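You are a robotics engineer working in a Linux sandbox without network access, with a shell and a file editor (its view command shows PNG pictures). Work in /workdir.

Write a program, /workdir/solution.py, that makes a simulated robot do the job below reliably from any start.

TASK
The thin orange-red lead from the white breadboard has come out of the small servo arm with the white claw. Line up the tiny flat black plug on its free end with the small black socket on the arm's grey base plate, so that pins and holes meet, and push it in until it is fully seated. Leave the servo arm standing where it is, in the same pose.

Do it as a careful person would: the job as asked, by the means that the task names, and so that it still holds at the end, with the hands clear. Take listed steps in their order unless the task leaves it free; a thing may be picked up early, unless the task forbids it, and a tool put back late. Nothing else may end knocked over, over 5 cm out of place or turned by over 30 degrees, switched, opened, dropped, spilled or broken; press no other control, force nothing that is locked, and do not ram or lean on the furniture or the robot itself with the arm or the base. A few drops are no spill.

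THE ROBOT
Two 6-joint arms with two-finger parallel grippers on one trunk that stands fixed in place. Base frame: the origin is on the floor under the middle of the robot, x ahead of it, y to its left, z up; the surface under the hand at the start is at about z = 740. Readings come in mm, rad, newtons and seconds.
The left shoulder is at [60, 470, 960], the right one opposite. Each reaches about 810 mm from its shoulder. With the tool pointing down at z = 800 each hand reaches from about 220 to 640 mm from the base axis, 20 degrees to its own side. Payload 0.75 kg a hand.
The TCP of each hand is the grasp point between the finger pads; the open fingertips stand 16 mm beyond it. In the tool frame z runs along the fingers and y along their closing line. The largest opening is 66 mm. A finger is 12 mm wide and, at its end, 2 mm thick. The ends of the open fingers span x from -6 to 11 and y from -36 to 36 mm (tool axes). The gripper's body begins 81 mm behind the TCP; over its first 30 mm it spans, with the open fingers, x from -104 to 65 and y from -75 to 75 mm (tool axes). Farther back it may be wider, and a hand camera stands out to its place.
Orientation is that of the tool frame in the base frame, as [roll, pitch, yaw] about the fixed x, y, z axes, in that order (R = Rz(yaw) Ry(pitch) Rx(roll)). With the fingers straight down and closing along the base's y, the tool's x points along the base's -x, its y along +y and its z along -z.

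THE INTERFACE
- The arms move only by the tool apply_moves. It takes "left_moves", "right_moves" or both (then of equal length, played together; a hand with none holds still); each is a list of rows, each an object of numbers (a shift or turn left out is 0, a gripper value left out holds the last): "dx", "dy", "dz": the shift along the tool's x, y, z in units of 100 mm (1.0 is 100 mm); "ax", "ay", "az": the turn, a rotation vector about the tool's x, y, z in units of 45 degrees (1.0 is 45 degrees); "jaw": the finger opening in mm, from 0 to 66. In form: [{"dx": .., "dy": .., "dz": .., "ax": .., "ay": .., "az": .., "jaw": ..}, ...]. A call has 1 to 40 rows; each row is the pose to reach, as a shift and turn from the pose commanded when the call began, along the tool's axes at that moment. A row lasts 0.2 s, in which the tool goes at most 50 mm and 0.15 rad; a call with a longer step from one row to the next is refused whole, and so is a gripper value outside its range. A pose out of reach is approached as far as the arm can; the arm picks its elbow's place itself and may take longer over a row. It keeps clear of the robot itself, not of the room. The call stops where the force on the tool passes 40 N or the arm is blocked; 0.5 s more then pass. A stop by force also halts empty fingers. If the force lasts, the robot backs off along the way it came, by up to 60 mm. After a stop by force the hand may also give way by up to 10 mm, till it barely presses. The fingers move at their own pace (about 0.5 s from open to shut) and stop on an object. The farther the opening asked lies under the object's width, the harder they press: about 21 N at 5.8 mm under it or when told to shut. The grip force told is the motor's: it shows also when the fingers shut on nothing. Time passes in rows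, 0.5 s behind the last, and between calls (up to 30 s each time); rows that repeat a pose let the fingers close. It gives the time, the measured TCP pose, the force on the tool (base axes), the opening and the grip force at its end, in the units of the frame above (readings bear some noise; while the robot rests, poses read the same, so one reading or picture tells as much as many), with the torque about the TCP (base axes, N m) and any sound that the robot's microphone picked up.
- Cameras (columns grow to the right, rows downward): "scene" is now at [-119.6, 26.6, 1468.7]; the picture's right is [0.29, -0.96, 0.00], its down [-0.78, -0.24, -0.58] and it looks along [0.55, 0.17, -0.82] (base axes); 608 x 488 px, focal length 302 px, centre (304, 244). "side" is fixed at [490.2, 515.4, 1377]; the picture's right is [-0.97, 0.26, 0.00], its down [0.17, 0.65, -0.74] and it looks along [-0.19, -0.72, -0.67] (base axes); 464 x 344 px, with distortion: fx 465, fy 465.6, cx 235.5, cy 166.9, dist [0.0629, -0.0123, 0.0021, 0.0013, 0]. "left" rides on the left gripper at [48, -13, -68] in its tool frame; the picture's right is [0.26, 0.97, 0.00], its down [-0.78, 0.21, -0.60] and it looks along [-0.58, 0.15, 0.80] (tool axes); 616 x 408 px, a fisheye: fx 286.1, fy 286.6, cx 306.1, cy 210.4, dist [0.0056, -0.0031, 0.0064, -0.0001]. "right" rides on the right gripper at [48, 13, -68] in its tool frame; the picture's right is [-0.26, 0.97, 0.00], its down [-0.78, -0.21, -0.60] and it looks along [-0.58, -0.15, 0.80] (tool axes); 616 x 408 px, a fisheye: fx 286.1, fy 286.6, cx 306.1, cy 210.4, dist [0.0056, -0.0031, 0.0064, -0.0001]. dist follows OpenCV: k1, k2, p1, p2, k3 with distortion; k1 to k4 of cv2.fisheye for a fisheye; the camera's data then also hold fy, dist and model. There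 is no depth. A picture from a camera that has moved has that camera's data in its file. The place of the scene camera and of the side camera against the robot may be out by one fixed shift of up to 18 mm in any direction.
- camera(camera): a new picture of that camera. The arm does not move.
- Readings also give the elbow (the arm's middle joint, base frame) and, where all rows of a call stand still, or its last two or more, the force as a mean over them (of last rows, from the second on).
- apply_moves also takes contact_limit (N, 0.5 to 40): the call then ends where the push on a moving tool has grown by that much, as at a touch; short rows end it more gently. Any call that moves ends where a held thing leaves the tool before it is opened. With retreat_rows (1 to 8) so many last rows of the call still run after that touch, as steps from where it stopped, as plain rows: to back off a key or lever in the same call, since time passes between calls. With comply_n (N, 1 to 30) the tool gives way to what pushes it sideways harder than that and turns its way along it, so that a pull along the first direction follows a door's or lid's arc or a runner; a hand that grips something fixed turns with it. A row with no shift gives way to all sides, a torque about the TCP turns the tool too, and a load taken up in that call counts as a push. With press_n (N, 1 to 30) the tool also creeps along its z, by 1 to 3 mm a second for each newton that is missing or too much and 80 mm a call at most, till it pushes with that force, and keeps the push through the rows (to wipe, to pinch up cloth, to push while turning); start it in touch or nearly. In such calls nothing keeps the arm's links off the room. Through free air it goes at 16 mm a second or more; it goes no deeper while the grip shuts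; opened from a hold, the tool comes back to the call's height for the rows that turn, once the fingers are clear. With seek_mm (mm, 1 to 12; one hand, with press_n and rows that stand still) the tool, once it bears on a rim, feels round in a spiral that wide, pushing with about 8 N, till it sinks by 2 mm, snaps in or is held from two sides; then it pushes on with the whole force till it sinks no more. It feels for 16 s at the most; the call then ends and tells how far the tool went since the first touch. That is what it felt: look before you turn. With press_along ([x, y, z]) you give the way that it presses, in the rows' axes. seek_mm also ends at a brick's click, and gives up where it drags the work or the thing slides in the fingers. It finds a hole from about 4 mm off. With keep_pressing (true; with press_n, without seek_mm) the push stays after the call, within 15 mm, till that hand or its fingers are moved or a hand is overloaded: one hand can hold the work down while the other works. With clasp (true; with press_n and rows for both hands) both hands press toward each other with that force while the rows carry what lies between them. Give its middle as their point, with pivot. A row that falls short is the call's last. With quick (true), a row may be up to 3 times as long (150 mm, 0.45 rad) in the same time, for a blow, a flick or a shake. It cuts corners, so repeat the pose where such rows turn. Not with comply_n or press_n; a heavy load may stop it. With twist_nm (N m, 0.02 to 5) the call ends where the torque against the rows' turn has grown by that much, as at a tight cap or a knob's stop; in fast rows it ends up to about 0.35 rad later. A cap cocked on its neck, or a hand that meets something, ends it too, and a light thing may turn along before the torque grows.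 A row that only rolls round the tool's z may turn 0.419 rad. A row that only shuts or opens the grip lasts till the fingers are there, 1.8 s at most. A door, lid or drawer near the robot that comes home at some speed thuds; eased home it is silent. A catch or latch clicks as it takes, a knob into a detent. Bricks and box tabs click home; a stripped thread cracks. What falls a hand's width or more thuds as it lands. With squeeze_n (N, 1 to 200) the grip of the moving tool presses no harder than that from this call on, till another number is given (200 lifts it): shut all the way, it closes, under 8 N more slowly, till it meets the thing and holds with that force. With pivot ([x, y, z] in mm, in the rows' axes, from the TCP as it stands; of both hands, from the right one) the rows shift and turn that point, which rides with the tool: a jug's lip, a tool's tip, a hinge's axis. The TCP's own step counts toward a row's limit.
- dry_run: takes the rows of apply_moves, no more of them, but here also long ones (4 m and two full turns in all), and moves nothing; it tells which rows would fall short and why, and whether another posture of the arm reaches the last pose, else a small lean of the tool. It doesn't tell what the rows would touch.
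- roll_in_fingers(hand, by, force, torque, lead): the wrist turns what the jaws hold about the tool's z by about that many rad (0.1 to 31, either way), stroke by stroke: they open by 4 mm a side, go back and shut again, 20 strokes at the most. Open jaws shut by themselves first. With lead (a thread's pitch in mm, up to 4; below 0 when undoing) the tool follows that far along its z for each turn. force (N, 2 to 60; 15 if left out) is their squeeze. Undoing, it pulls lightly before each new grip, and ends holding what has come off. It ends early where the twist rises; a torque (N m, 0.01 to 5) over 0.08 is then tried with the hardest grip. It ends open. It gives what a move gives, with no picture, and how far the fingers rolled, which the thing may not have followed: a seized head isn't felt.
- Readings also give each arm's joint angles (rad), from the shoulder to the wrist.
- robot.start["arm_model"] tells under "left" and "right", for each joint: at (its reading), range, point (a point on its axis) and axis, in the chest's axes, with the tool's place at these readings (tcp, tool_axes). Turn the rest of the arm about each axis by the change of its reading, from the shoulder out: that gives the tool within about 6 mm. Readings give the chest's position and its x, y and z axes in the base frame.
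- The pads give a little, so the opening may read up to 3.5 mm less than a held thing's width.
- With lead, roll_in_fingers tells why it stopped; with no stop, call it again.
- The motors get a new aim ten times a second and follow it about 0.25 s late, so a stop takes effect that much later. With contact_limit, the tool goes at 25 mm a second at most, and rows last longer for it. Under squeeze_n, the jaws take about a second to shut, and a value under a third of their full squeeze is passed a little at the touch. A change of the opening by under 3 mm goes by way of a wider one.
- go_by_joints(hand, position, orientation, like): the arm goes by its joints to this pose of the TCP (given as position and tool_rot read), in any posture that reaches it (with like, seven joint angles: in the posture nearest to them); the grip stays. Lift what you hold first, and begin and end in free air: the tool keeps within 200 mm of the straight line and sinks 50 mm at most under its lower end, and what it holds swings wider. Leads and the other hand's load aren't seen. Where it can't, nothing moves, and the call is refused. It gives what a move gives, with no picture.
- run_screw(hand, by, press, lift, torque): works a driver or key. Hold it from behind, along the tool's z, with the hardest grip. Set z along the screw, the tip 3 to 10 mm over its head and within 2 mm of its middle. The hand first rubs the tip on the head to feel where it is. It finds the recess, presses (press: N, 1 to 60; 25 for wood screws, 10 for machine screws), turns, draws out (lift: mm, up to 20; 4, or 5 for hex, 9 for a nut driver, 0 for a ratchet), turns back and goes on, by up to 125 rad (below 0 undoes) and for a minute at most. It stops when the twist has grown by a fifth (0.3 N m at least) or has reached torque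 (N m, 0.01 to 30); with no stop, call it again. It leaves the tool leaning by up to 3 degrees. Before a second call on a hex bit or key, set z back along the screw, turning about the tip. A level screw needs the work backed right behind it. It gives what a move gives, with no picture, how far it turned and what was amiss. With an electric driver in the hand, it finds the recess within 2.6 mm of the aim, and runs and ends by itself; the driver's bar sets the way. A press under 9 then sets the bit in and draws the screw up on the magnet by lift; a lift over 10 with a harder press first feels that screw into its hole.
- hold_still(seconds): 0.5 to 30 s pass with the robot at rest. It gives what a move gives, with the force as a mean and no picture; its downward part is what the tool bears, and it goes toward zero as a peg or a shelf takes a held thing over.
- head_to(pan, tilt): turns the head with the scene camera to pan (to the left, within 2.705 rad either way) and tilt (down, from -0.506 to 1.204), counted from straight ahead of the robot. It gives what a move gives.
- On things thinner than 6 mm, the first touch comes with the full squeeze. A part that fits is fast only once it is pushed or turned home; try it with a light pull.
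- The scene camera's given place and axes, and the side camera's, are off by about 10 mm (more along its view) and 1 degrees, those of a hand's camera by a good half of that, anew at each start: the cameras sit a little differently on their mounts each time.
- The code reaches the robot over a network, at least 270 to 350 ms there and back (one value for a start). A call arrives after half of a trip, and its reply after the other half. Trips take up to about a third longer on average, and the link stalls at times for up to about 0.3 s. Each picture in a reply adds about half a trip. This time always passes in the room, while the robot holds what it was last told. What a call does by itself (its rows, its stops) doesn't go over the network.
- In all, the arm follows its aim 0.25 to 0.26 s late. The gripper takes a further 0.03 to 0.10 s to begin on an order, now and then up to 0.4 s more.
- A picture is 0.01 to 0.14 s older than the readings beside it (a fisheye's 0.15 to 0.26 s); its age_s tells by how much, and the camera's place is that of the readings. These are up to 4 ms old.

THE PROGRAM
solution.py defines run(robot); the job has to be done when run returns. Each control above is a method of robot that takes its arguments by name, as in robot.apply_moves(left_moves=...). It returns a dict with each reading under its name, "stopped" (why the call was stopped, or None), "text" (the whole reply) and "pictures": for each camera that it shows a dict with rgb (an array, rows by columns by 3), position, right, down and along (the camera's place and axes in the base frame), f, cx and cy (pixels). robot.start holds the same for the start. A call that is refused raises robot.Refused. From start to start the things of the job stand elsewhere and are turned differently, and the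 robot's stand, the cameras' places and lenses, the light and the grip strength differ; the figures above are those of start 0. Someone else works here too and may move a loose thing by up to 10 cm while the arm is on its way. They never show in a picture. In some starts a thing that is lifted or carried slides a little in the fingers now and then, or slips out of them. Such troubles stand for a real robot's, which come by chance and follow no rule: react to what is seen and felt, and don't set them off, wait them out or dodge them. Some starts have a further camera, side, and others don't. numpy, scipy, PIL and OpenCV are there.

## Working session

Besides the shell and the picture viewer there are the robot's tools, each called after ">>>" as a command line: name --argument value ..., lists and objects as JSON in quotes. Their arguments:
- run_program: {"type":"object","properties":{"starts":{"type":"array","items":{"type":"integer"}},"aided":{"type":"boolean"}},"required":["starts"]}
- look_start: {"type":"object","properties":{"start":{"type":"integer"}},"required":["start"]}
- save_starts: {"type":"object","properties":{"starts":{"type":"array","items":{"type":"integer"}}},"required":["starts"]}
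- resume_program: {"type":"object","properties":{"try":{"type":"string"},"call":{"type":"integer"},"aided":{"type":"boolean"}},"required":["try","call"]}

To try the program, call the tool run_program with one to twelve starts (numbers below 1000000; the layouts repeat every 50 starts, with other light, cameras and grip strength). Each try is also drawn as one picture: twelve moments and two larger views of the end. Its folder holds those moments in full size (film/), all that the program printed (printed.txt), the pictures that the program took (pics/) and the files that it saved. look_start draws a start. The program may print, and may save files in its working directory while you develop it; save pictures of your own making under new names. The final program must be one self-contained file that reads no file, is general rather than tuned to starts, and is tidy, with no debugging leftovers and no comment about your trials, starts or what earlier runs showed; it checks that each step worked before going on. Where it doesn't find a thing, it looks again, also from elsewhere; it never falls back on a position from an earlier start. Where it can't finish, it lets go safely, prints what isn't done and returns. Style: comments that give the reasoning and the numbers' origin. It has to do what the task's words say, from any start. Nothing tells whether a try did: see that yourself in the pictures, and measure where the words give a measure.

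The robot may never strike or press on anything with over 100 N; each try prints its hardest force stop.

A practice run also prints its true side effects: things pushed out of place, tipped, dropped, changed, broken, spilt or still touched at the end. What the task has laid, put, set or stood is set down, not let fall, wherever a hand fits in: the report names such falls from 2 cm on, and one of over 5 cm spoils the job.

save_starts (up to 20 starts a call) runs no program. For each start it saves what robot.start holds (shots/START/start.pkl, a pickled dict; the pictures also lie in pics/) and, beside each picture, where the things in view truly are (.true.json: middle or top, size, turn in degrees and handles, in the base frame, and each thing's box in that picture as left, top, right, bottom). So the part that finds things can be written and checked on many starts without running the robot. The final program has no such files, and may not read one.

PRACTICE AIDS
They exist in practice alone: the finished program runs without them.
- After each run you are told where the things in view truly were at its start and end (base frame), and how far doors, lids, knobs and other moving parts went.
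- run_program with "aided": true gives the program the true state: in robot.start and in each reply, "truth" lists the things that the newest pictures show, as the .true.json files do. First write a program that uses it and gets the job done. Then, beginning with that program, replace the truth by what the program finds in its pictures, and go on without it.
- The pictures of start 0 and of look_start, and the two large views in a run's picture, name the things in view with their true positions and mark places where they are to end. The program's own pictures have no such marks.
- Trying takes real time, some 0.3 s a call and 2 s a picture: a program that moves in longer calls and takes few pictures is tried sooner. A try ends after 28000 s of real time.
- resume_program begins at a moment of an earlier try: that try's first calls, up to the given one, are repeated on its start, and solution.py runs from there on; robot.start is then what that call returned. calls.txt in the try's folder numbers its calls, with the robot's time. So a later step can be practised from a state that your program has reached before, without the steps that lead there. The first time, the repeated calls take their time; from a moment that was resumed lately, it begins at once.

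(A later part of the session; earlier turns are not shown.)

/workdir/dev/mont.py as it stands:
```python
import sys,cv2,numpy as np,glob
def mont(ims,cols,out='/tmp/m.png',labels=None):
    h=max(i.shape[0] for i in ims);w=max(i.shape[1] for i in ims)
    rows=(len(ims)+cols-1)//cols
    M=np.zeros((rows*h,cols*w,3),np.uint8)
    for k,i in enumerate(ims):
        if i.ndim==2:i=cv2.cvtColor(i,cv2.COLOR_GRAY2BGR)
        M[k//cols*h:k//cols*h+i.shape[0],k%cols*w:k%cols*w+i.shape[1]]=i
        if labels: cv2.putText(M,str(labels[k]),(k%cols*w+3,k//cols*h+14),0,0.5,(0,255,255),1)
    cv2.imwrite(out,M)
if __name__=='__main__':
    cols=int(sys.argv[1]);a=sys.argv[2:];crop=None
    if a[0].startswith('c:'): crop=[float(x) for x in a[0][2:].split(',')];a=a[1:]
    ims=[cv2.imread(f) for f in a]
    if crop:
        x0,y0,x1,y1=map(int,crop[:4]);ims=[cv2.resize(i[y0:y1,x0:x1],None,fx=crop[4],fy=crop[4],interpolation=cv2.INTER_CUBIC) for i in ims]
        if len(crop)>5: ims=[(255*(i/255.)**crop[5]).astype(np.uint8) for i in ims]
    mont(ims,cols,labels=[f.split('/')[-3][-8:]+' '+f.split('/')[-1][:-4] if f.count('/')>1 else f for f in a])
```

```bash
cd /workdir/dev; cat src/70_survey.py dbg.py y8.py lib.py
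```

```text
# ---------------------------------------------------------------- finding things

# How far an arm may be off: the described 2 to 6 degrees lie mostly in the wrist.
ERROR_SPREAD = np.array([0.015, 0.015, 0.015, 0.04, 0.04, 0.04, 0.5, 0.5, 1.5])
RIG_MIDDLE = np.array([15.0, 0.0, 45.0])


def on_bench(place):
    return pose([place[0], place[1], TABLE], about(Z, place[2]))


def within_reach(points):
    return (points[..., 0] > 240) & (points[..., 0] < 760) & (np.abs(points[..., 1]) < 450)


class Survey(Bench):
    """The bench together with the means to find what is on it.

    The servo arm doubles as a calibration target: each view of it gives the hand's true
    pose against it, and all such sightings together give its place and the arms' errors.
    """

    def __init__(self, link):
        super().__init__(link)
        self.sightings, self.places, self.misfit = [], np.zeros((0, 3)), 0.0
        self.recent = []
        self.rig_pixels = None  # where the scene camera shows the servo arm's dark parts

    def survey(self):
        self.rig_pixels = None
        for arm in self.arms:
            # What stands on the bench is not known yet, so a low hand first rises above it all.
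            if (low := TABLE + 170 - arm.tool[2, 3]) > 0 and self.rig is not None:
                arm.follow(arm.sweep(arm.tool, shifted(arm.tool, [0, 0, low])))
            arm.jump(arm.inverse(arm.rest))
        trouble = "the scene camera does not show the servo arm"
        for pan, tilt in ((0.0, 0.9), (-0.25, 1.05)):
            self.link.call("head_to", pan=pan, tilt=tilt)
            scene = self.link.picture("scene")
            for rig in self.rig_candidates(scene):
                self.rig, self.controller = rig, self.controller_in(scene, rig)
                try:
                    for arm in self.by_distance(rig[:3, 3]):
                        self.calibrate(arm)
                except Failed as failure:
                    trouble = str(failure)
                    self.park(arm)
                    continue
                # The scene camera misplaces the breadboard by about as much as the servo arm.
                self.controller = shifted(self.controller, np.clip((self.rig - rig)[:3, 3], -20, 20) / 2)
                self.rig_pixels = scene.silhouette(rig, RIG) & (scene.grey < 0.4 * scene.bench.mean())
                return
        raise Failed(trouble)

    def rig_has_moved(self):
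        """The robot's arms are dark too, so only a move can turn the servo arm's pixels bright."""
        if self.rig_pixels is None:
            return True
        scene = self.link.picture("scene")
        DBG2('moved', np.mean(scene.grey[self.rig_pixels] > 0.6 * scene.bench.mean()), self.rig_pixels.sum())
        return np.mean(scene.grey[self.rig_pixels] > 0.6 * scene.bench.mean()) > 0.15

    def by_distance(self, point):
        return sorted(self.arms, key=lambda arm: length(arm.shoulder - point))

    def rig_candidates(self, scene):
        turns, found = np.radians(np.arange(0, 360, 8)), []
        for seed in itertools.product((350, 550), (-300, -100, 100, 300), [0]):
            _, rig = match_shape(scene, RIG, on_bench(seed), 110, turns)
            score, rig = match_shape(scene, RIG, rig, 20, turns)
            in_camera = inv(scene.frame) @ rig
            sight = (scene, lambda x: in_camera @ pose([*x[:2], 0], about(Z, x[2])), rig_outline(scene))
            found.append((score + fit_outlines([sight], [10, 10, 0.1], (3, 2, 2))[2], rig))
        best = []
        for _, rig in sorted(found, key=lambda entry: -entry[0]):
            if within_reach(rig[:3, 3]) and all(length((rig - old)[:3, 3]) > 30 for old in best):
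                best.append(rig)
        return best[:2]

    def controller_in(self, scene, rig):
        scene = copy.copy(scene)
        taken = scene.silhouette(rig, RIG)
        for arm in self.arms:
            taken |= scene.silhouette(arm.tool, WHOLE_HAND)
        scene.grey = np.where(grown(taken, 8), scene.bench.mean(), scene.grey)
        found = [match_shape(scene, DISC, on_bench(seed), 110, [0.0])
                 for seed in itertools.product((450, 650), range(-300, 301, 200), [0])]
        return max(found, key=lambda entry: entry[0] + within_reach(entry[1][:3, 3]))[1]

    def calibrate(self, arm):
        """Finds where the arm's camera sits on the hand, and where the hand truly is."""
        views, fitted, mounted = [], 0, False
        while fitted < 4:
            if len(views) == fitted + 3:
                raise Failed(f"the {arm.hand} hand's pictures do not match the servo arm")
            view = self.view_of(arm, apply(self.rig, RIG_MIDDLE), (250, 280, 310), views, margin=45.0)
            views.append(view)
            if not mounted:
                # Two openings tell the camera's distance from the fingers.
                shots = [(view, arm.opening)]
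                arm.grip(30)
                mount, share = fit_mount(arm.hand, shots + [(arm.look(), arm.opening)])
                if share < 0.75:
                    continue
                arm.mount, mounted = mount, True
            fitted += self.sight_rig(arm, view)
        self.recent += [(arm, view) for view in views]
        self.park(arm)

    def sight_rig(self, arm, view):
        """Takes in a view of the whole servo arm; tells whether the model fitted it."""
        view.frame = arm.true_pose(view.joints) @ arm.mount
        for reach, turns in ((60, range(-10, 11, 5)), (130, range(0, 360, 8))):
            _, guess = match_shape(view, RIG, self.rig, reach, np.radians(turns))
            _, guess = match_shape(view, RIG, guess, 25, np.radians(range(-12, 13, 4)))
            in_camera = inv(view.frame) @ guess @ pose(RIG_MIDDLE)
            sight = (view, lambda x: in_camera @ from_twist(x) @ pose(-RIG_MIDDLE), rig_outline(view))
            fits = [fit_outlines([sight], np.repeat([10, 0.06], 3), (12, 10, 7, 5, 3, 2, 2), np.r_[offset, 0, 0, 0])
                    for offset in np.vstack([np.zeros(3), 8 * sphere(6)])]
            x, covariance, share = max(fits, key=lambda fit: fit[2])
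            if share > 0.75:
                # Beyond the fit's own doubt, the arm's model is good to 0.5 mm and 0.2 degrees.
                weight = np.linalg.cholesky(inv(4 * covariance + np.diag(np.repeat([0.5, 0.0035], 3) ** 2))).T
                self.add_sighting(arm, view.joints, arm.mount @ in_camera @ from_twist(x), weight)
                return True
        return False

    def add_sighting(self, arm, joints, in_tool, weight):
        def residuals(x):
            errors, places = x[:18].reshape(2, 9), x[18:].reshape(-1, 3)
            misses = [w @ to_twist(inv(on_bench(places[k]) @ pose(RIG_MIDDLE)) @ a.true_pose(q, errors[self.arms.index(a)]) @ seen)
                      for a, q, seen, w, k in self.sightings]
            return np.concatenate([*misses, *(errors / ERROR_SPREAD)])

        def solve(places):
            self.sightings[-1][-1] = len(places) - 1
            start = np.concatenate([*(a.error for a in self.arms), *places])
            return least_squares(residuals, start, x_scale="jac")

        self.sightings.append([arm, joints, in_tool, weight, 0])
        fit = solve(self.places) if len(self.places) else None
        if fit is None or fit.cost > self.misfit + 40:
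            # No error of the arms explains this sighting: the servo arm stands somewhere new.
            rig = arm.true_pose(joints) @ in_tool @ pose(-RIG_MIDDLE)
            fit = solve([*self.places, [*rig[:2, 3], np.arctan2(rig[1, 0], rig[0, 0])]])
        self.arms[0].error, self.arms[1].error = fit.x[:18].reshape(2, 9)
        self.places, self.misfit = fit.x[18:].reshape(-1, 3), fit.cost
        self.rig = on_bench(self.places[-1])

    def could_be_plug(self, points):
        return (within_reach(points) & (box_distance(apply(inv(self.rig), points), np.vstack([RIG, TOWER])) > 3)
                & (length(apply(inv(self.controller), points)[..., :2]) > 140))

    def likely_places(self):
        """Where on the bench the recent views suggest the plug, the likeliest first."""
        points, weights = np.zeros((0, 3)), np.zeros(0)
        for arm, view in self.recent:
            view.frame = arm.true_pose(view.joints) @ arm.mount
            pixels, sure = plug_spots(view)
            found = view.on_level(pixels, TABLE + 6)
            keep = self.could_be_plug(found) & ~sample(grown(view.silhouette(self.rig, np.vstack([RIG, TOWER])), 3), pixels, order=0)
            points, weights = np.vstack([points, found[keep]]), np.r_[weights, sure[keep]]
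        places = []
        while len(points):
            close = length(points[:, None] - points) < 20
            best = np.argmax(close @ weights + 0.1 * weights)
            if close[best] @ weights > 0.5:
                places.append(points[best])
            points, weights = points[~close[best]], weights[~close[best]]
        return places

    def find_plug(self, expected):
        """The plug's pose and its lead; the lead alone where it runs into hiding at the servo arm."""
        ruled_out = []
        for place in itertools.chain([] if expected is None else [expected], self.search(), [self.rig[:3, 3]]):
            if (tries := sum(length(place - old) < 25 for old in ruled_out)) < 3:
                with reported():
                    return self.inspect(self.take_turn(place, farther=tries == 1), place)
                if self.off_plate(place) < 40:
                    with reported():
                        return None, self.find_lead(place)
                ruled_out.append(place)
        raise Failed("the plug is nowhere to be seen")

    def find_lead(self, end):
        """The lead, from where it is lost to sight near end."""
        target = self.rig[:3, 3] + 110 * unit((self.controller - self.rig)[:3, 3])
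        arm, views = self.take_turn(target), []
        for _ in range(3):
            views.append(self.view_of(arm, (target + end) / 2, (230, 270, 310), views))
        for view in views:
            view.free[grown(view.silhouette(self.rig, TOWER), 3)] = 0
            view.orange = cv2.dilate(view.orange, np.ones((3, 3)))  # from so far the lead is 2 px wide
        points = np.vstack([view.on_level(np.argwhere(view.orange.T > 0.6), TABLE + z) for view in views for z in range(0, 30, 2)])
        points = points[(length(points - end) < 180) & (self.off_plate(points) > 15)]
        support = sum(sample(cv2.GaussianBlur(view.orange, (0, 0), 1.5), view.project(points)) for view in views)
        leads = [lead_through(views, point) for point in points[np.argsort(-support)[:300:30]]]
        leads = [lead[::way] for lead in leads for way in (1, -1) if len(lead) > 16]
        lead = min(leads, key=lambda lead: length(lead[0] - end) - 0.5 * len(lead), default=None)
        if lead is None or self.off_plate(lead[0]) > 50:
            raise Failed(f"no lead runs toward {np.round(end)}")
        return lead

    def search(self):
        """Looks over the bench, part by part, and yields the places that may hold the plug."""
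        here, there = self.rig[:3, 3], self.controller[:3, 3]
        across = np.cross(unit(there - here), [0, 0, 100])
        for share, side in ((0.35, -0.7), (0.3, 0.5), (0, -1), (0, 1), (0.6, -1.5), (-0.3, 0), (0.6, 1.2)):
            target = here + share * (there - here) + side * across
            target[0] = np.clip(target[0], 320, 600)
            arm, views = self.take_turn(target), []
            for _ in range(2):
                views.append(self.view_of(arm, target, (280, 320, 360), views))
            self.recent += [(arm, view) for view in views]
            places, self.recent = self.likely_places(), []
            yield from places[:2]

    def take_turn(self, point, farther=False):
        arm = self.by_distance(point)[int(farther)]
        self.park(self.other(arm))
        return arm

    def inspect(self, arm, near):
        """The plug's pose and its lead, from three close views that agree."""
        views = []
        for _ in range(6):
            views.append(self.view_of(arm, near + [0, 0, 8], (150, 180, 215), views[-3:], small=True))
            self.recent.append((arm, views[-1]))
            places = [p for p in plug_places(views[-3:]) if self.could_be_plug(p) and length(p - near) < 130]
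            places.sort(key=lambda place: length(place - near) > 25)
            if len(views) < 3:
                continue
            if not places and len(views) > 3:
                break
            for place in places[:2]:
                trial = [copy.copy(view) for view in views[-3:]]
                plug, share = fit_plug(trial, place)
                lead, _ = trace_lead(trial, plug)
                if share > 0.6 and is_lead_end(trial, plug, lead):
                    aimed, near = length(place - near) < 40, place
                    if aimed and share > 1.0 - 0.04 * len(views):
                        return plug, lead
                    break
        raise Failed(f"close views show no plug near {np.round(near)}")


# ---- development only
import pickle, time, sys, traceback
np.set_printoptions(precision=2,suppress=True,linewidth=200)
def tw(T):
    t=to_twist(T); return np.r_[t[:3],np.degrees(t[3:])]
_Link=Link
class Link(_Link):
    def __init__(self,robot):
        _Link.__init__(self,robot); self.log=[]; self.moves=[]; self.truth={}; self.n=0; self.note(robot.start); globals()['LINK']=self
    def note(self,o):
        for t in o.get('truth',[]): self.truth[t['name']]=t
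    def call(self,name,**k):
        o=_Link.call(self,name,**k); self.note(o); self.n+=1
        extra=[l for l in o['text'].split('\n') if not l.startswith(('left_','right_','chest','head','t:','stops so far','left joints allow','right joints allow'))]
        if extra: print('  [%d]'%self.n,extra)
        return o
    def picture(self,camera):
        o=self.robot.camera(camera=camera); self.note(o); self.n+=1
        f=sys._getframe(1); tag=f.f_code.co_name if f.f_code.co_name!='look' else f.f_back.f_code.co_name
        self.log.append(dict(cam=camera,tag=tag,n=self.n,pic=o['pictures'][camera],state={k:v for k,v in self.state.items() if k not in('pictures','arm_model','truth')},truth=dict(self.truth)))
        a=f.f_locals.get('self')
        if isinstance(a,Arm): self.log[-1].update(mount=a.mount.copy(),error=a.error.copy())
        return View(o["pictures"][camera])
_play=Arm.play
def _logged(self,commands,*a,**k):
    c0,q0=self.command,self.joints
    _play(self,commands,*a,**k); self.link.moves.append(dict(hand=self.hand,n=self.link.n,t=self.link.state['t'],c0=c0,q0=q0,c=np.array(commands),q=self.joints,F=self.reading('ft_force'),w=self.opening,truth=dict(self.link.truth),tag=sys._getframe(1).f_code.co_name))
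Arm.play=_logged
def dump():
    pickle.dump(LINK.log,open('log.pkl','wb')); pickle.dump(LINK.moves,open('moves.pkl','wb'))
def rigtruth():
    r=LINK.truth['servo claw rig']; return pose(r['centre'][:2]+[740],about(Z,np.radians(r['yaw'])))
def pt():
    if 'servo lead rig plug' not in LINK.truth: return ''
    p=LINK.truth['servo lead rig plug']; return f"TRUE {p['centre']} inrig {apply(inv(rigtruth()),p['centre']).round(1)} yaw {p['yaw']} tilt {p['tilt']}"
def store(B,name,**k):
    L=B.link; L.call('hold_still',seconds=0.5)
    d={a:b for a,b in B.__dict__.items() if a not in('link','arms','recent','sightings','tried')}
    pickle.dump(dict(bench=d,arms=[{a:b for a,b in A.__dict__.items() if a!='link'} for A in B.arms],sight=[[B.arms.index(s[0])]+s[1:] for s in B.sightings],truth=L.truth,k=k,start={a:L.robot.start[a] for a in('arm_model','chest position')}),open(name,'wb')); print('stored',name,L.n)
def restore(robot,path,cls):
    st=pickle.load(open('/workdir/runs/'+path,'rb')); robot.start.update(st['start']); L=Link(robot); L.truth={**st['truth'],**L.truth}; B=cls(L); B.__dict__.update(st['bench'])
    for A,d in zip(B.arms,st['arms']): A.__dict__.update(d)
    B.sightings=[[B.arms[s[0]]]+s[1:] for s in st['sight']]
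    return B,st['k']
def pp(T): return f"{T[:3,3].round(1)} yaw {np.degrees(np.arctan2(-T[0,1],T[1,1])):.0f} tilt {np.degrees(np.arccos(np.clip(abs(T[2,2]),0,1))):.0f}"
def DBG(*a):
    DBG2(*a)
    if a[0] not in('approach','held','socket','cyan') or a[0]!='cyan' and a[-1]<0.55: print(*[np.round(x,2) if isinstance(x,float) else np.round(x,1) if isinstance(x,np.ndarray) else x for x in a])
def DBG2(*a): print(LINK.n,*a,file=open('detail.txt','a'))
def wrap(cls,name,f):
    old=getattr(cls,name)
    def new(self,*a,**k):
        r=old(self,*a,**k); f(self,r,*a); return r
    setattr(cls,name,new)
def desc(g): return 'none' if g.arm is None else f"{g.cost:.1f} {g.arm.hand} w{g.width:.0f} lean {np.degrees(np.arcsin(-g.tool[2,0])):.0f} open {g.opening:.0f}"
wrap(Job,'plan_grip',lambda s,r,plug,lead,*a:print('[%d]'%LINK.n,pp(plug),len(lead),'grip',desc(r)))
wrap(Job,'drag',lambda s,r,d,l:DBG('dragged',float(d.cost),d.arm.hand,(apply(d.end,FINGERTIP)-apply(d.start,FINGERTIP))[:2],tw(d.end@inv(d.start))[5].round()))
wrap(Job,'sight_held',lambda s,r,g,h:DBG2('held',pp(g.arm.tool@r),pt()))
wrap(Job,'sight_socket',lambda s,r,a,h:DBG2('hover',pp(inv(r)@a.tool@h),pt()))
_survey=Job.survey
def _s(self):
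    _survey(self); globals()['JOB']=self; store(self,'s.pkl')
Job.survey=_s
_F=Failed.__init__
def _f(self,*a): _F(self,'[%d] '%LINK.n+a[0]+' @'+'<'.join(x.name for x in traceback.extract_stack()[-2:-6:-1]))
Failed.__init__=_f
wrap(Job,'inspect',lambda s,r,*a:DBG2('arch',apply(inv(r[0]),r[1][2:7])[:,0].mean(),pp(r[0]),pt()))
_run=run
def run(robot):
    try: _run(robot)
    finally: dump()
    print('END',LINK.n,LINK.state['t'],pt())
def resume(robot,name,call):
    B,_=restore(robot,name+'/s.pkl',Job); B.link.call('hold_still',seconds=0.5); B.link.n=call
    for m in pickle.load(open(f'/workdir/runs/{name}/moves.pkl','rb')):
        if m['n']<=call: B.arms[HANDS.index(m['hand'])].command=m['c'][-1]
    return B
PATIENCE=500
def run(robot):
    B=resume(robot,'040_start117',72); l,r=B.arms; a=r; T=a.tool; w=a.opening
    try:
        a.play([a.command_for(a.joints)]); a.grip(w+5,5)
        s=max((-1,1),key=lambda s:B.clearance(T@pose([0,5*s,0]),w+15))
        for k in (10,15,20):
            a.grip(w+k,3)
            T1=T@pose([0,s*(k-5)/2,0]); a.creep(T1); a.look(); print(k,tw(inv(T)@a.tool)[:3],a.opening,pt())
        for z in (2,4,7,10,14,24,45):
            a.creep(T1@pose([0,0,-z])); a.look(); print(z,tw(inv(T)@a.tool)[:3],a.opening,pt())
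    except Failed as f: print(f)
    finally: dump()
import glob as _g
from util import *
for _f in sorted(_g.glob('/workdir/dev/src/*.py')): exec(compile(open(_f).read(),_f,'exec'))
def toolpose(st,h): return pose(st[h+'_position'],Rotation.from_euler('xyz',st[h+'_tool_rot']).as_matrix())
def show(v,pts=None,k=1,crop=None,g=0.6,cols=None,mask=None):
    im=gam(np.ascontiguousarray(v.rgb[:,:,::-1]),g)
    if mask is not None:
        im=im.copy(); cv2.drawContours(im,cv2.findContours(mask.astype(np.uint8),cv2.RETR_LIST,cv2.CHAIN_APPROX_NONE)[0],-1,(255,100,0),1)
    x0,y0,x1,y1=[int(a) for a in crop] if crop is not None else (0,0,im.shape[1],im.shape[0])
    im=cv2.warpAffine(im,np.array([[k,0,(.5-x0)*k-.5],[0,k,(.5-y0)*k-.5]]),(int((x1-x0)*k),int((y1-y0)*k)),flags=cv2.INTER_CUBIC)
    if pts is not None:
        for i,p in enumerate(pts):
            if np.all(np.abs(p)<3000): cv2.circle(im,(int(round((p[0]-x0+.5)*k-.5)),int(round((p[1]-y0+.5)*k-.5))),1 if k>1.5 else 0,(0,255,0) if cols is None else cols[i],-1)
    return im
def tw(T):
    t=to_twist(T); return np.r_[t[:3],np.degrees(t[3:])]
class R_: pass
def fakearm(hand,s=3):
    r=R_(); r.start=shot(s); return Arm(Link(r),hand)
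def turn(x=0.,y=0.,z=0.): return Rotation.from_rotvec([x,y,z]).as_matrix()
def rigof(T):
    r=T['servo claw rig']; return pose(r['centre'][:2]+[740],about(Z,np.radians(r['yaw'])))
def getview(e,arm=None):
    v=View(e['pic'])
    if 'mount' in e:
        a=ARMS[e['cam']]; a.link.state=e['state']; a.mount,a.error=e['mount'],e['error']; v.joints=a.joints; v.frame=a.tool@a.mount; v.tool=a.tool
        v.free[grown(finger_mask(v,a.mount,a.opening),1)]=0
    return v
ARMS={h:fakearm(h) for h in HANDS}
def DBG(*a): print(*[np.round(x,2) if isinstance(x,float) else np.round(x,1) if isinstance(x,np.ndarray) else x for x in a])
def DBG2(*a): pass
def jobof(name):
    st=pickle.load(open(f'/workdir/runs/{name}/s.pkl','rb')); r=R_(); r.start={**shot(3),**st['start']}; B=Job(Link(r)); B.__dict__.update(st['bench'])
    for A,d in zip(B.arms,st['arms']): A.__dict__.update(d)
    return B
def seen_plug(name,n):
    L,_=run_(name); E=[e for e in L if e['tag']=='view_of' and e['n']<=n][-3:]; V=[getview(e) for e in E]
    t=np.array(E[-1]['truth']['servo lead rig plug']['centre']); pl=min(plug_places(V),key=lambda p:length(p-t))
    plug,share=fit_plug(V,pl); lead,_=trace_lead(V,plug)
    return plug,lead,V
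def desc(g): return 'none' if g.arm is None else f"{g.cost:.1f} {g.arm.hand} w{g.width:.0f} lean {np.degrees(np.arcsin(-g.tool[2,0])):.0f} open {g.opening:.0f}"
def pp(T): return f"{T[:3,3].round(1)} yaw {np.degrees(np.arctan2(-T[0,1],T[1,1])):.0f} tilt {np.degrees(np.arccos(np.clip(abs(T[2,2]),0,1))):.0f}"
```

```bash
cd /workdir/dev; cat src/10_geom.py src/20_view.py src/30_rig.py
```

```text
import collections
import contextlib
import copy
import functools
import itertools
import re

import cv2
import numpy as np
from scipy.ndimage import gaussian_filter1d, map_coordinates
from scipy.optimize import least_squares
from scipy.spatial.transform import Rotation

TABLE = 740.0
HANDS = ("left", "right")
X, Y, Z = range(3)


class Failed(Exception):
    """A step did not work; the message says what was seen or felt."""


@contextlib.contextmanager
def reported():
    """Prints why a step failed, and goes on."""
    try:
        yield
    except Failed as failure:
        print(failure)
    except (ValueError, IndexError, cv2.error) as error:
        DBG(traceback.format_exc())
        print(f"a picture or a plan came out empty: {error}")


# ---------------------------------------------------------------- poses
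# Poses are 4 x 4 matrices in mm, or stacks of them. A "twist" is a shift and a rotation
# vector. A box is its low and its high corner.

inv = np.linalg.inv


def pose(at=(0, 0, 0), axes=np.eye(3)):
    at = np.asarray(at, float)
    out = np.zeros(np.broadcast_shapes(at.shape[:-1], axes.shape[:-2]) + (4, 4))
    out[..., :3, :3], out[..., :3, 3], out[..., 3, 3] = axes, at, 1
    return out


def about(axis, angle):
    a, b = (axis + 1) % 3, (axis + 2) % 3
    out = np.zeros(np.shape(angle) + (3, 3))
    out[..., axis, axis] = 1
    out[..., a, a] = out[..., b, b] = np.cos(angle)
    out[..., b, a], out[..., a, b] = np.sin(angle), -np.sin(angle)
    return out


def from_twist(twist):
    twist = np.asarray(twist, float)
    return pose(twist[..., :3], Rotation.from_rotvec(twist[..., 3:6]).as_matrix())


def to_twist(frame):
    return np.concatenate([frame[..., :3, 3], Rotation.from_matrix(frame[..., :3, :3]).as_rotvec()], axis=-1)


def apply(frame, points):
    points = np.asarray(points, float)
    origin = frame[..., :3, 3] if points.ndim == 1 else frame[..., None, :3, 3]
    return points @ np.swapaxes(frame[..., :3, :3], -1, -2) + origin


def shifted(frame, by):
    return pose(by) @ frame


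def nudged(frame, twist):
    """The frame shifted, and turned about its own origin, in the axes that it is given in."""
    return pose(frame[:3, 3]) @ from_twist(twist) @ pose(axes=frame[:3, :3])


def length(v):
    return np.linalg.norm(v, axis=-1)


def unit(v):
    return v / (length(v)[..., None] + 1e-12)


def bearing(vectors):
    return np.arctan2(vectors[..., 1], vectors[..., 0])


def wrapped(angle):
    return (angle + np.pi) % (2 * np.pi) - np.pi


def combinations(*values):
    """Every combination of the values, as one flat array for each of them."""
    return [a.ravel() for a in np.meshgrid(*values, indexing="ij")]


def pointing_down(heading, lean=0.0):
    """Tool axes: fingers down, tipped by lean toward heading, where the hand's camera looks."""
    return about(Z, heading) @ about(Y, np.pi - lean)


def boxes(*rows):
    return np.array(rows, float).reshape(-1, 2, 3)


def box_skin(box, spacing):
    """Points on the faces of a box."""
    counts = ((box[1] - box[0]) / spacing).astype(int) + 2
    grid = np.stack(combinations(*map(np.linspace, *box, counts)), axis=1)
    return grid[((grid == box[0]) | (grid == box[1])).any(axis=1)]


def box_distance(points, solids, most=60.0):
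    """Distance from each point to the nearest box, below zero inside one, and capped at most."""
    out = np.full(points.shape[:-1], most)
    near = ((points > solids.min(axis=(0, 1)) - most) & (points < solids.max(axis=(0, 1)) + most)).all(axis=-1)
    close, best = np.ascontiguousarray(points[near].T, np.float32), out[near]
    for low, high in solids.astype(np.float32)[..., None]:
        gap = np.maximum(low - close, close - high)
        best = np.minimum(best, np.sqrt((np.maximum(gap, 0) ** 2).sum(axis=0)) + np.minimum(gap.max(axis=0), 0))
    out[near] = best
    return out


def hits(origin, rays, solids, grow=0.0):
    """Distance along each ray to the first box; inf for a miss."""
    rays, origin = np.where(np.abs(rays) < 1e-9, 1e-9, rays)[:, None], origin[..., None, :]
    a, b = (solids[:, 0] - grow - origin) / rays, (solids[:, 1] + grow - origin) / rays
    enter, leave = np.minimum(a, b).max(axis=2), np.maximum(a, b).min(axis=2)
    return np.where((enter < leave) & (leave > 0), enter, np.inf).min(axis=1)


# ---------------------------------------------------------------- pictures

class View:
    """One picture with its lens; frame is the camera's pose in the base frame."""

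    def __init__(self, picture):
        self.rgb = np.asarray(picture["rgb"], np.float32)
        self.grey = self.rgb.mean(axis=2)
        self.focal = np.array([picture["f"], picture.get("fy", picture["f"])])
        self.centre = np.array([picture["cx"], picture["cy"]])
        self.fisheye = picture.get("model") == "fisheye"
        self.dist = np.asarray(picture.get("dist", np.zeros(4)), float)
        axes = np.stack([picture[k] for k in ("right", "down", "along")], axis=1)
        self.frame = pose(picture["position"], Rotation.from_matrix(axes).as_matrix())
        rows, cols = np.indices(self.grey.shape)
        self.free = np.ones(self.grey.shape, np.uint8)
        if self.fisheye:
            # The image circle ends 314 px from the centre.
            self.free[np.hypot(cols - self.centre[0], rows - self.centre[1]) > 305] = 0
        # The bench is the bright thing that fills most of each picture.
        lit = self.grey >= np.percentile(self.grey[self.free > 0], 60)
        self.bench = np.median(self.rgb[lit], axis=0)

    def orange(self):
        """0 to 1: how surely a pixel shows something thin and orange, whatever the colour cast."""
        red, green, blue = np.moveaxis(cv2.GaussianBlur(self.rgb, (0, 0), 0.7) / self.bench, 2, 0)
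        warmth = (red - 0.4 * green - 0.6 * blue) / (red + 0.15)
        ridge = cv2.morphologyEx(np.maximum(warmth, 0), cv2.MORPH_TOPHAT, np.ones((15, 15)))
        return np.clip((ridge - 0.06) / 0.2, 0, 1) * self.free

    def black(self):
        """0 to 1: how surely a pixel shows something small and black; shadows are paler."""
        around = cv2.morphologyEx(cv2.blur(self.grey, (3, 3)), cv2.MORPH_CLOSE, np.ones((51, 51)))
        dark = np.clip((0.65 - self.grey / (around + 1)) / 0.25, 0, 1)
        return dark * (1 - self.orange) * self.free

    def _stretch(self, angle):
        return np.polyval(np.r_[self.dist[3::-1], 1.0], angle * angle)

    def pixels(self, points):
        """Pixels of points given in the camera's axes."""
        xy = points[..., :2]
        if self.fisheye:
            r = np.linalg.norm(xy, axis=-1) + 1e-9
            angle = np.arctan2(r, points[..., 2])
            scale = angle * self._stretch(np.minimum(angle, 1.3)) / r
        else:
            scale = 1 / np.maximum(points[..., 2], 1.0)
        return xy * scale[..., None] * self.focal + self.centre

    def rays(self, pixels):
        """Unit rays, in the camera's axes."""
        xy = (np.asarray(pixels, float) - self.centre) / self.focal
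        if not self.fisheye:
            return unit(np.concatenate([xy, np.ones_like(xy[..., :1])], axis=-1))
        bent = angle = np.linalg.norm(xy, axis=-1, keepdims=True) + 1e-9
        for _ in range(4):
            angle = bent / self._stretch(np.minimum(angle, 1.3))
        return np.concatenate([xy / bent * np.sin(angle), np.cos(angle)], axis=-1)

    def project(self, points):
        return self.pixels(apply(inv(self.frame), points))

    def on_level(self, pixels, z):
        rays = self.rays(pixels) @ self.frame[:3, :3].T
        reach = (z - self.frame[2, 3]) / np.minimum(rays[..., 2:], -1e-3)
        return self.frame[:3, 3] + reach * rays

    def silhouette(self, frame, solids):
        mask = np.zeros(self.grey.shape, np.uint8)
        for box in solids:
            corners = self.project(apply(frame, list(itertools.product(*box.T))))
            cv2.fillConvexPoly(mask, cv2.convexHull(np.round(8 * corners).astype(np.int32)), 1, shift=3)
        return mask > 0

    def sees(self, pixels):
        return sample(self.free, pixels, order=0, mode="constant") > 0

    def edges(self, pixels, normals, reach):
        """Offset along each normal to the best dark-to-bright step, and its slope."""
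        steps = np.arange(-reach - 2, reach + 2.01, 0.5)
        line = pixels[:, None] + steps[None, :, None] * normals[:, None]
        side = (normals[:, ::-1] * [1, -1])[:, None]
        profile = sum(sample(self.grey, line + k * side) for k in (-0.7, 0, 0.7)) / 3
        slope = 2 * gaussian_filter1d(profile, 1.6, axis=1, order=1, mode="nearest")
        near = np.exp(-0.5 * (steps / (1.2 * reach)) ** 2)
        best = np.argmax((slope * near)[:, 4:-4], axis=1) + 4
        left, top, right = (slope[np.arange(len(pixels)), best + k] for k in (-1, 0, 1))
        vertex = 0.5 * (left - right) / np.minimum(left - 2 * top + right, -1e-6)
        return steps[best] + 0.5 * np.clip(vertex, -1.5, 1.5), top


def sample(image, pixels, order=1, mode="nearest"):
    return map_coordinates(image, [pixels[..., 1], pixels[..., 0]], order=order, mode=mode)


def grown(mask, by):
    return cv2.dilate(mask.astype(np.uint8), cv2.getStructuringElement(cv2.MORPH_ELLIPSE, (2 * by + 1,) * 2)) > 0


def box_outline(box, eye, spacing):
    """Points on the outline of a box seen from eye, and directions that run round it."""
    points, tangents = [], []
    facing = np.array([eye < box[0], eye > box[1]])
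    for a in range(3):
        b, c = (a + 1) % 3, (a + 2) % 3
        count = max(int((box[1, a] - box[0, a]) / spacing), 1)
        for i, j in itertools.product((0, 1), repeat=2):
            if facing[i, b] == facing[j, c]:
                continue
            edge = np.empty((count, 3))
            edge[:, a] = np.linspace(box[0, a], box[1, a], count + 2)[1:-1]
            edge[:, b], edge[:, c] = box[i, b], box[j, c]
            along = np.eye(3)[a]
            along *= np.sign(np.cross(edge[0] - eye, along) @ (edge[0] - box.mean(axis=0)))
            points.append(edge)
            tangents.append(np.tile(along, (count, 1)))
    return np.vstack(points), np.vstack(tangents)


def outline_pixels(view, in_camera, points, tangents):
    """Pixels of outline points and their outward normals."""
    pixels = view.pixels(apply(in_camera, points))
    along = unit(view.pixels(apply(in_camera, points + 0.1 * tangents)) - pixels)
    return pixels, along[:, ::-1] * [-1, 1]


def best_slide(view, in_camera, outline):
    """The shift across the line of sight that lays most of a small outline on edges.

    Searching all shifts at once keeps the edge of a shadow from catching one side of it.
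    """
    points, tangents = outline(in_camera)
    if not len(points):
        return np.zeros(3)
    pixels, normals = outline_pixels(view, in_camera, points, tangents)
    slides = np.stack(combinations(*[np.arange(-12, 13.0)] * 2), axis=1)
    outer, inner = (sample(view.grey, pixels + slides[:, None] + side * normals) + 5 for side in (1.5, -1.5))
    slide = slides[np.argmax(np.clip(np.log(outer / inner), 0, 0.4).mean(axis=1))]
    middle = in_camera[:3, 3]
    return view.rays(view.pixels(middle) + slide) * length(middle) - middle


def fit_outlines(sights, spread, reaches, start=None):
    """Finds the parameters that lay dark outlines on the edges in the pictures.

    A sight is (view, place, outline): place(parameters) gives the thing's pose in the
    camera and outline(that pose) its outline. spread is each parameter's prior deviation
    from zero, and reaches are the search widths in px, round by round. Returns the
    parameters, their covariance and the share of the outline that lies on an edge.
    """
    spread = np.asarray(spread, float)
    x = np.zeros(len(spread)) if start is None else np.array(start, float)
    for reach in reaches:
        normal, pull, on_edge = np.diag(spread ** -2.0), -x / spread ** 2, [np.zeros(1)]
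        noise = max(0.4, reach / 5)
        for view, place, outline in sights:
            points, tangents = outline(place(x))
            if not len(points):
                continue
            pixels, normals = outline_pixels(view, place(x), points, tangents)
            offset, slope = view.edges(pixels, normals, reach)
            moved = np.stack([apply(place(x + step), points) for step in 1e-4 * np.eye(len(x))])
            jacobian = ((view.pixels(moved) - pixels) * normals).sum(axis=2).T / 1e-4
            # Grain gives slopes of up to 4 grey levels a pixel; outliers fade out.
            weight = np.clip((slope - 4) / 10, 0, 1) / (1 + (offset / (2 * noise)) ** 2) ** 2
            normal += jacobian.T @ (jacobian * weight[:, None]) / noise ** 2
            pull += jacobian.T @ (weight * offset) / noise ** 2
            on_edge.append((slope > 6) & (np.abs(offset) < 1.0))
        x = x + np.linalg.solve(normal, pull)
    return x, np.linalg.inv(normal), np.concatenate(on_edge).mean()


# ---------------------------------------------------------------- the fingers
# Triangulated from hand pictures at several openings, in tool axes, for the finger on
# the +y side with the jaws shut. Its inner face leans back by 6 degrees.

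FINGER_EDGES = [([5.9, -0.1, 16.0], [0.3, -0.1, 16.0], 8),
                ([-2.76, 0.24, 12.73], [-25.64, 6.61, -50.0], 16),
                ([15.45, 17.73, -20.0], [8.58, 3.14, 14.0], 12)]
FINGER_BLADE = np.array([[8.2, 0, 16], [-1.6, 0, 16], [8.2, 2.3, 16], [-1.6, 2.3, 16],
                         [-32.3, 8.5, -68], [-32.3, 30, -68], [19.7, 5.8, -42], [19.7, 27, -42]])
FINGER_ROOT = np.array([[x, y, z] for y in (6.0, 34.0) for x, z in
                        ((19, -40), (26, -44), (30, -50), (31, -58), (24, -75), (-32, -75))])
FINGERTIP = np.array([3.3, 0.0, 16.0])


def nominal_mount(hand):
    """The hand camera in the tool frame, as the robot's description gives it."""
    side = 1 if hand == "right" else -1
    along, right = np.array([-0.577, -0.153 * side, 0.802]), np.array([-0.256 * side, 0.967, 0])
    axes = np.stack([right, np.cross(along, right), along], axis=1)
    return pose([47.6, 12.6 * side, -67.7], Rotation.from_matrix(axes).as_matrix())


def finger_outline(opening):
    points, tangents = [], []
    for side, (a, b, count) in itertools.product((-1, 1), FINGER_EDGES):
        points.append((np.linspace(a, b, count) + [0, opening / 2, 0]) * [1, side, 1])
        tangents.append(np.tile(unit(np.subtract(b, a)) * [side, 1, side], (count, 1)))
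    return np.vstack(points), np.vstack(tangents)


def finger_mask(view, mount, opening):
    mask = np.zeros(view.grey.shape, np.uint8)
    for side, part in itertools.product((-1, 1), (FINGER_BLADE, FINGER_ROOT)):
        corners = apply(inv(mount), (part + [0, opening / 2, 0]) * [1, side, 1])
        for trio in itertools.combinations(corners, 3):
            rim = np.vstack([np.linspace(trio[k - 1], trio[k], 8) for k in range(3)])
            cv2.fillPoly(mask, [np.round(8 * view.pixels(rim)).astype(np.int32)], 1, shift=3)
    return mask


def fit_mount(hand, shots):
    """The camera's true place in the tool frame from (view, opening) pairs, and the fit's share."""
    nominal = nominal_mount(hand)
    shifts = np.array(list(itertools.product(range(-10, 11, 2), range(-10, 11, 2),
                                             range(-24, 25, 4))), float)
    score = np.zeros(len(shifts))
    sights = []
    for view, opening in shots:
        outline = finger_outline(opening)
        _, normals = outline_pixels(view, inv(nominal), *outline)
        pixels = view.pixels(apply(inv(nominal), outline[0]) - shifts[:, None])
        bright = (view.grey > 0.45 * np.percentile(view.grey, 85)).astype(np.float32)
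        bright = cv2.GaussianBlur(bright, (0, 0), 3)
        score += (sample(bright, pixels + 5 * normals) - sample(bright, pixels - 5 * normals)).mean(axis=1)
        sights.append((view, lambda x: inv(nominal @ from_twist(x)), lambda _, o=outline: o))
    x, _, share = fit_outlines(sights, [4, 4, 8, 0.007, 0.007, 0.007], (12, 8, 5, 3, 2, 2),
                               np.r_[shifts[np.argmax(score)], 0, 0, 0])
    return nominal @ from_twist(x), share


# ---------------------------------------------------------------- the servo arm
# Its dark parts as boxes (low corner, high corner), triangulated from hand pictures and
# scaled to its 120 x 110 mm plate. Origin: on the bench under the turntable's axis;
# x points to the claw.

RIG = boxes(
    [-57.9, 12.2, 9.2, -46.3, 29.7, 15.7],     # socket
    [-37.8, -52.7, 9.2, 37.5, -32.5, 16.6],    # display
    [-29.7, -9.8, 9.2, 10.1, 9.6, 45.3],       # base servo
    [-37.0, -9.0, 35.5, 17.2, 9.0, 38.0],      # its flange
    [-15.9, -22.3, 53.0, 15.6, 16.6, 54.6],    # turntable
    [-9.7, -20.2, 56.2, 9.7, 15.6, 95.2],      # shoulder servo
    [-12.8, -22.3, 53.2, 12.5, -20.7, 103.2],  # its bracket
    [-10.7, 23.2, 75.0, 36.1, 24.8, 96.1],     # boom: two cheeks, front and servo
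    [-10.8, -24.8, 75.0, 34.6, -23.2, 96.0],
    [34.0, -38.7, 74.0, 35.8, 24.7, 97.1],
    [35.8, -29.8, 75.7, 71.9, 9.7, 95.1],
    [-36.5, -7.7, 9.2, 17.3, 7.7, 35.1],       # from here on rough hulls of posts, knob, wrist
    [-8.6, -20.2, 95.6, 8.6, 8.6, 102.3],
    [-6.7, -36.5, 79.3, 6.7, -25.0, 92.7],
    [35.5, -36.5, 77.4, 64.3, 17.3, 93.7],
    [72.0, -21.1, 63.0, 120.0, 21.1, 91.8])
RIG_SHARP = 11
# What the hands keep off: the tower with the boom's cables and the white claw, and the plate.
TOWER = np.vstack([RIG[2:], boxes([10, -27, 74, 72, 25, 103], [10, -39, 74, 72, 25, 95], [120, -34, 78, 172, 34, 98])])
FOOT = np.vstack([RIG[:2], boxes([-60, -55, 0, 60, 55, 9])])


def rig_outline(view):
    def outline(in_camera):
        eye = inv(in_camera)[:3, 3]
        parts = [box_outline(box, eye, 3.0 if k else 1.0) for k, box in enumerate(RIG[:RIG_SHARP])]
        points, tangents = (np.vstack(part) for part in zip(*parts))
        pixels, normals = outline_pixels(view, in_camera, points, tangents)
        keep = view.sees(pixels - 2 * normals)
        for out in (1.0, 3.5):
            # An edge counts only where something bright lies behind it.
            beside = pixels + out * normals
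            keep &= view.sees(beside)
            keep &= np.isinf(hits(eye, view.rays(beside) @ in_camera[:3, :3], RIG))
        return points[keep], tangents[keep]
    return outline


def match_shape(view, solids, guess, reach, turns):
    """Slides and turns a dark thing on the bench till its silhouette fits; gives (score, pose).

    The score is the dark share of the silhouette less that of a rim round it.
    """
    dark = np.clip((0.55 - view.grey / view.bench.mean()) / 0.2, 0, 1).astype(np.float32)
    dark[view.free == 0] = 0.4
    middle = solids.mean(axis=(0, 1))
    centre = apply(guess, middle)
    scale = view.focal[0] / length(centre - view.frame[:3, 3])
    span = int(reach * scale) + 1
    dark = np.pad(dark, span, constant_values=0.4)
    best = (-1.0, guess)
    for angle in turns:
        turned = guess @ pose(middle, about(Z, angle)) @ pose(-middle)
        inside = view.silhouette(turned, solids)
        rim = grown(inside, int(10 * scale) + 1) & ~inside
        if not rim.any():
            continue
        x, y, w, h = cv2.boundingRect((rim | inside).astype(np.uint8))
        inside, rim = inside[y:y + h, x:x + w], rim[y:y + h, x:x + w]
        template = (inside / inside.sum() - rim / rim.sum()).astype(np.float32)
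        scores = cv2.matchTemplate(dark[y:y + h + 2 * span, x:x + w + 2 * span], template, cv2.TM_CCORR)
        _, score, _, at = cv2.minMaxLoc(scores)
        if score > best[0]:
            best = (score, shifted(turned, view.on_level(view.project(centre) + at - span, centre[2]) - centre))
    return best
```

```bash
cd /workdir/runs; for r in 045_start107 045_start157; do echo == $r; cut -c1-260 $r/printed.txt; done; cat /workdir/dev/t_swing.py /workdir/dev/util.py /workdir/dev/ed.py /workdir/dev/strip.py
```

```text
== 045_start107
stored s.pkl 33
[43] [496.8 177.5 746.9] yaw -158 tilt 1 46 grip none
aim [0. 0. 0.] 0.99
lead 1.0 1.0
dragged 8.05 left [  37.8 -170. ] -25.0
  [65] ['stopped in row 4 (left hand): the force on the tool passed its limit at 40 N (the readings are from after the stop); the commanded pose is now the measured one']
[66] the left hand did not get there: stopped in row 4 (left hand): the force on the tool passed its limit at 40 N (the readings are from after the stop); the commanded pose is now the measured one @play<_logged<creep<let_go
[74] [537.7  -0.9 746.9] yaw -123 tilt 8 46 grip 5.8 right w3 lean 31 open 21
  [94] ['stopped in row 16 (right hand): the held thing left the tool; the commanded pose is now the measured one']
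[95] the right hand did not get there: stopped in row 16 (right hand): the held thing left the tool; the commanded pose is now the measured one @play<_logged<follow<plug_in
[117] [516.6   1.1 746.9] yaw -110 tilt 4 46 grip 7.0 right w3 lean 17 open 27
held 2.0 [-2.7  0.  -1.3] [ 0.   0.5 -0. ] 0.5
held 2.0 [-0.6  0.  -0.3] [ 0.   0.1 -0. ] 0.5
slack 11.86
held 2.0 [ 0.3 -0.   0.1] [-0.  -0.1  0. ] 0.5
slack 11.86
held 2.0 [-0.1  0.  -0.1] [ 0.  0. -0.] 0.5
slack 11.86
[336] the plug does not go into the socket @plug_in<attempt<run<run
Not done: the plug is not in its socket.
END 355 606.6 TRUE [501.0, 0.0, 747.0] inrig [-26.4 -62.7   7. ] yaw 156.0 tilt 55
== 045_start157
stored s.pkl 33
[43] [497.  177.5 746.6] yaw -158 tilt 1 46 grip none
aim [-0. -1. -0.] 0.98
lead 0.3 1.0
dragged 8.4 left [  34.9 -192.6] 0.0
  [81] ['stopped in row 9 (right hand): the force on the tool passed its limit at 40 N (the readings are from after the stop); the commanded pose is now the measured one']
[82] the right hand did not get there: stopped in row 9 (right hand): the force on the tool passed its limit at 40 N (the readings are from after the stop); the commanded pose is now the measured one @play<_logged<follow<travel
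aim [ 2. 10.  0.] 0.66
lead 0.3 1.0
dragged 13.65 right [ 30.  -28.5] -50.0
[128] [568.7 -24.9 747.5] yaw -120 tilt 19 46 grip 15.3 right w3 lean 9 open 19
aim [-0. -1. -0.] 1.01
lead 0.0 0.0
[146] the lead has not come along @drag<new<attempt<run
  [166] ['stopped in row 40 (right hand): the force on the tool passed its limit at 40 N (the readings are from after the stop); the commanded pose is now the measured one']
[167] the right hand did not get there: stopped in row 40 (right hand): the force on the tool passed its limit at 40 N (the readings are from after the stop); the commanded pose is now the measured one @play<_logged<follow<travel
[178] [574.6 -28.8 746.8] yaw -115 tilt 24 46 grip 16.5 right w3 lean 15 open 19
aim [2. 2. 0.] 0.8
lead 1.2 1.0
dragged 12.43 right [-43.3  -3. ] -0.0
Not done: the plug is not in its socket.
END 210 514.4 TRUE [537.0, -16.0, 747.0] inrig [-54.7 -90.1   7. ] yaw -114.0 tilt 20
from lib import *
import os
out=[]
for f in sorted(glob.glob('/workdir/runs/0[3-9]*/detail.txt')):
    name=f.split('/')[-2]
    if not os.path.exists(f.replace('detail.txt','s.pkl')) or not os.path.exists(f.replace('detail.txt','moves.pkl')): continue
    M=pickle.load(open(f.replace('detail.txt','moves.pkl'),'rb'))
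    if 'servo lead rig plug' not in M[-1]['truth']: continue
    B=jobof(name); txt=open(f).read(); H=[int(n) for n in re.findall(r'^(\d+) held \d',txt,re.M)]
    for i,m in enumerate(M):
        if m['tag']=='grip' and 1.5<m['w']<3.5 and m['n']+2 in H:
            a=B.arms[HANDS.index(m['hand'])]; P=lambda k:M[k]['truth']['servo lead rig plug']; T=lambda k:a.true_pose(M[k]['q'])
            if P(i-1)['tilt']>12: continue
            p0=pose(P(i-1)['centre'],about(Z,np.radians(P(i-1)['yaw']))); y=T(i)[:3,1]; y=y*np.sign(y@p0[:3,0])
            w=np.cross(p0[:3,0],y); w=unit(w)*np.arcsin(length(w)); R=Ex(w)@p0[:3,:3]
            K=[k for k in range(i,i+8) if k<len(M) and 1.5<M[k]['w']<3.5]
            def err(pv):
                e=0
                for k in K:
                    Q=T(k)[:3,:3]@T(i)[:3,:3].T@R@about(X,np.radians(pv)); e+=(np.degrees(np.arccos(Q[2,2]))-P(k)['tilt'])**2
                return e/len(K)
            pv=min(range(-30,31),key=err)
            d=R.T@(np.array(P(i)['centre'])-P(i-1)['centre']-(apply(T(i),FINGERTIP)-apply(T(i-1),FINGERTIP)))
            d2=R.T@(np.array(P(i+1)['centre'])-P(i-1)['centre']-(apply(T(i+1),FINGERTIP)-apply(T(i-1),FINGERTIP)))
            hv=re.search(r'^(\d+) hover \[(.*?)\].*inrig \[(.*?)\]',txt[txt.index(f"{m['n']+2} held"):],re.M)
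            he=(np.array(hv[3].split(),float)-np.array(hv[2].split(),float)) if hv and int(hv[1])<m['n']+12 else None
            lev=np.degrees(np.arcsin(R[2,1]))
            print(name[:3],name[9:],m['n'],m['hand'][0],'swing',np.degrees(p0[:3,:3].T@w)[1:].round(),'toolz',(R.T@T(i)[:3,2])[1].round(2),'cam',np.sign((R.T@T(i)[:3,0])[1]),'pivot',pv,f'({err(pv)**.5:.0f}) level {-lev:.0f}','slide',d[1:].round(1),d2[1:].round(1),'hover',he)
import sys; sys.path.insert(0,'/workdir/dev')
import pickle,glob,json,numpy as np,cv2
from mont import mont
from scipy.spatial.transform import Rotation as Rot
np.set_printoptions(precision=2,suppress=True,linewidth=180)
def load(n):
    return pickle.load(open(glob.glob(f'/workdir/runs/{n:03d}_*')[0]+'/log.pkl','rb'))
def gam(im,g=0.55): return (255*(im/255.)**g).astype(np.uint8)
def bgr(e): return np.ascontiguousarray(e['pic']['rgb'][:,:,::-1])
def truth(s):
    T={}
    for f in glob.glob(f'/workdir/shots/{s}/pics/*.true.json'):
        for t in json.load(open(f))['things']: T[t['name']]=t
    return T
def shot(s): return pickle.load(open(f'/workdir/shots/{s}/start.pkl','rb'))
def grid(im,x0,y0,x1,y1,k,step=20):
    o=cv2.resize(im[y0:y1,x0:x1],None,fx=k,fy=k,interpolation=cv2.INTER_CUBIC)
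    for x in range((x0+step-1)//step*step,x1,step):
        X=int((x-x0+.5)*k); cv2.putText(o,str(x),(X-12,10),0,0.35,(255,0,0),1)
        for y in range((y0+step-1)//step*step,y1,step):
            Y=int((y-y0+.5)*k); cv2.drawMarker(o,(X,Y),(255,255,0),0,5,1); cv2.putText(o,str(y),(0,Y+3),0,0.35,(255,0,0),1)
    return o
K=dict(f=286.1,fy=286.6,cx=306.1,cy=210.4,dist=[0.0056,-0.0031,0.0064,-0.0001])
def fproj(P,K=K):
    P=np.asarray(P,float); r=np.hypot(P[...,0],P[...,1])+1e-12; t=np.arctan2(r,P[...,2]); k=K['dist']; t2=t*t
    d=t*(1+t2*(k[0]+t2*(k[1]+t2*(k[2]+t2*k[3]))))/r
    return np.stack([K['f']*d*P[...,0]+K['cx'],K['fy']*d*P[...,1]+K['cy']],-1)
def fray(uv,K=K):
    uv=np.asarray(uv,float); x=(uv[...,0]-K['cx'])/K['f']; y=(uv[...,1]-K['cy'])/K['fy']; d=np.hypot(x,y)+1e-12; t=d.copy(); k=K['dist']
    for _ in range(6): t2=t*t; t=d/(1+t2*(k[0]+t2*(k[1]+t2*(k[2]+t2*k[3]))))
    return np.stack([x/d*np.sin(t),y/d*np.sin(t),np.cos(t)],-1)
def campose(p):
    R=np.stack([p['right'],p['down'],p['along']],1); return np.array(p['position'],float),Rot.from_matrix(R).as_matrix()
def Rz(a): return Rot.from_euler('z',a).as_matrix()
def Ex(w): return Rot.from_rotvec(w).as_matrix()
def Lg(R): return Rot.from_matrix(R).as_rotvec()
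def run_(n): return pickle.load(open(f'/workdir/runs/{n}/log.pkl','rb')),pickle.load(open(f'/workdir/runs/{n}/moves.pkl','rb'))
def rep(f,a,b):
    p='/workdir/dev/src/'+f; s=open(p).read(); assert s.count(a)==1,(f,s.count(a),a); open(p,'w').write(s.replace(a,b))
def between(f,a,z,b):
    p='/workdir/dev/src/'+f; s=open(p).read(); assert s.count(a)==1,(f,s.count(a),a); i=s.index(a); j=s.index(z,i) if z else len(s); open(p,'w').write(s[:i]+b+s[j:])
from lib import *
# strip.py run:n0-n1 ... : hand pictures round the fingertips, and the plug's true course
ims=[]
for a in sys.argv[1:]:
    name,r=a.split(':'); n0,n1=map(int,r.split('-')); L,M=run_(name)
    for e in L:
        if e['cam']!='scene' and n0<=e['n']<=n1 and e['tag']!='view_of':
            v=getview(e); p=e['truth']['servo lead rig plug']; c=v.pixels(apply(inv(e['mount']),FINGERTIP)).astype(int)
            im=show(v,k=1.25,crop=(c[0]-100,c[1]-100,c[0]+100,c[1]+70),g=0.7); cv2.putText(im,f"{name[-3:]} {e['n']} {e['tag']} y{p['yaw']:.0f} t{p['tilt']}",(2,12),0,0.45,(255,0,0),1); ims.append(im)
    last=None
    for m in M:
        if n0<=m['n']<=n1:
            p=m['truth']['servo lead rig plug']; s=f"w{m['w']:.0f} {np.array(p['centre'],int).tolist()} {p['yaw']:.0f} {p['tilt']}"
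            if s!=last: print(m['n'],m['tag'][0],s,end='; ')
            last=s
    print()
if ims: mont(ims,5,'/tmp/a.png')
```

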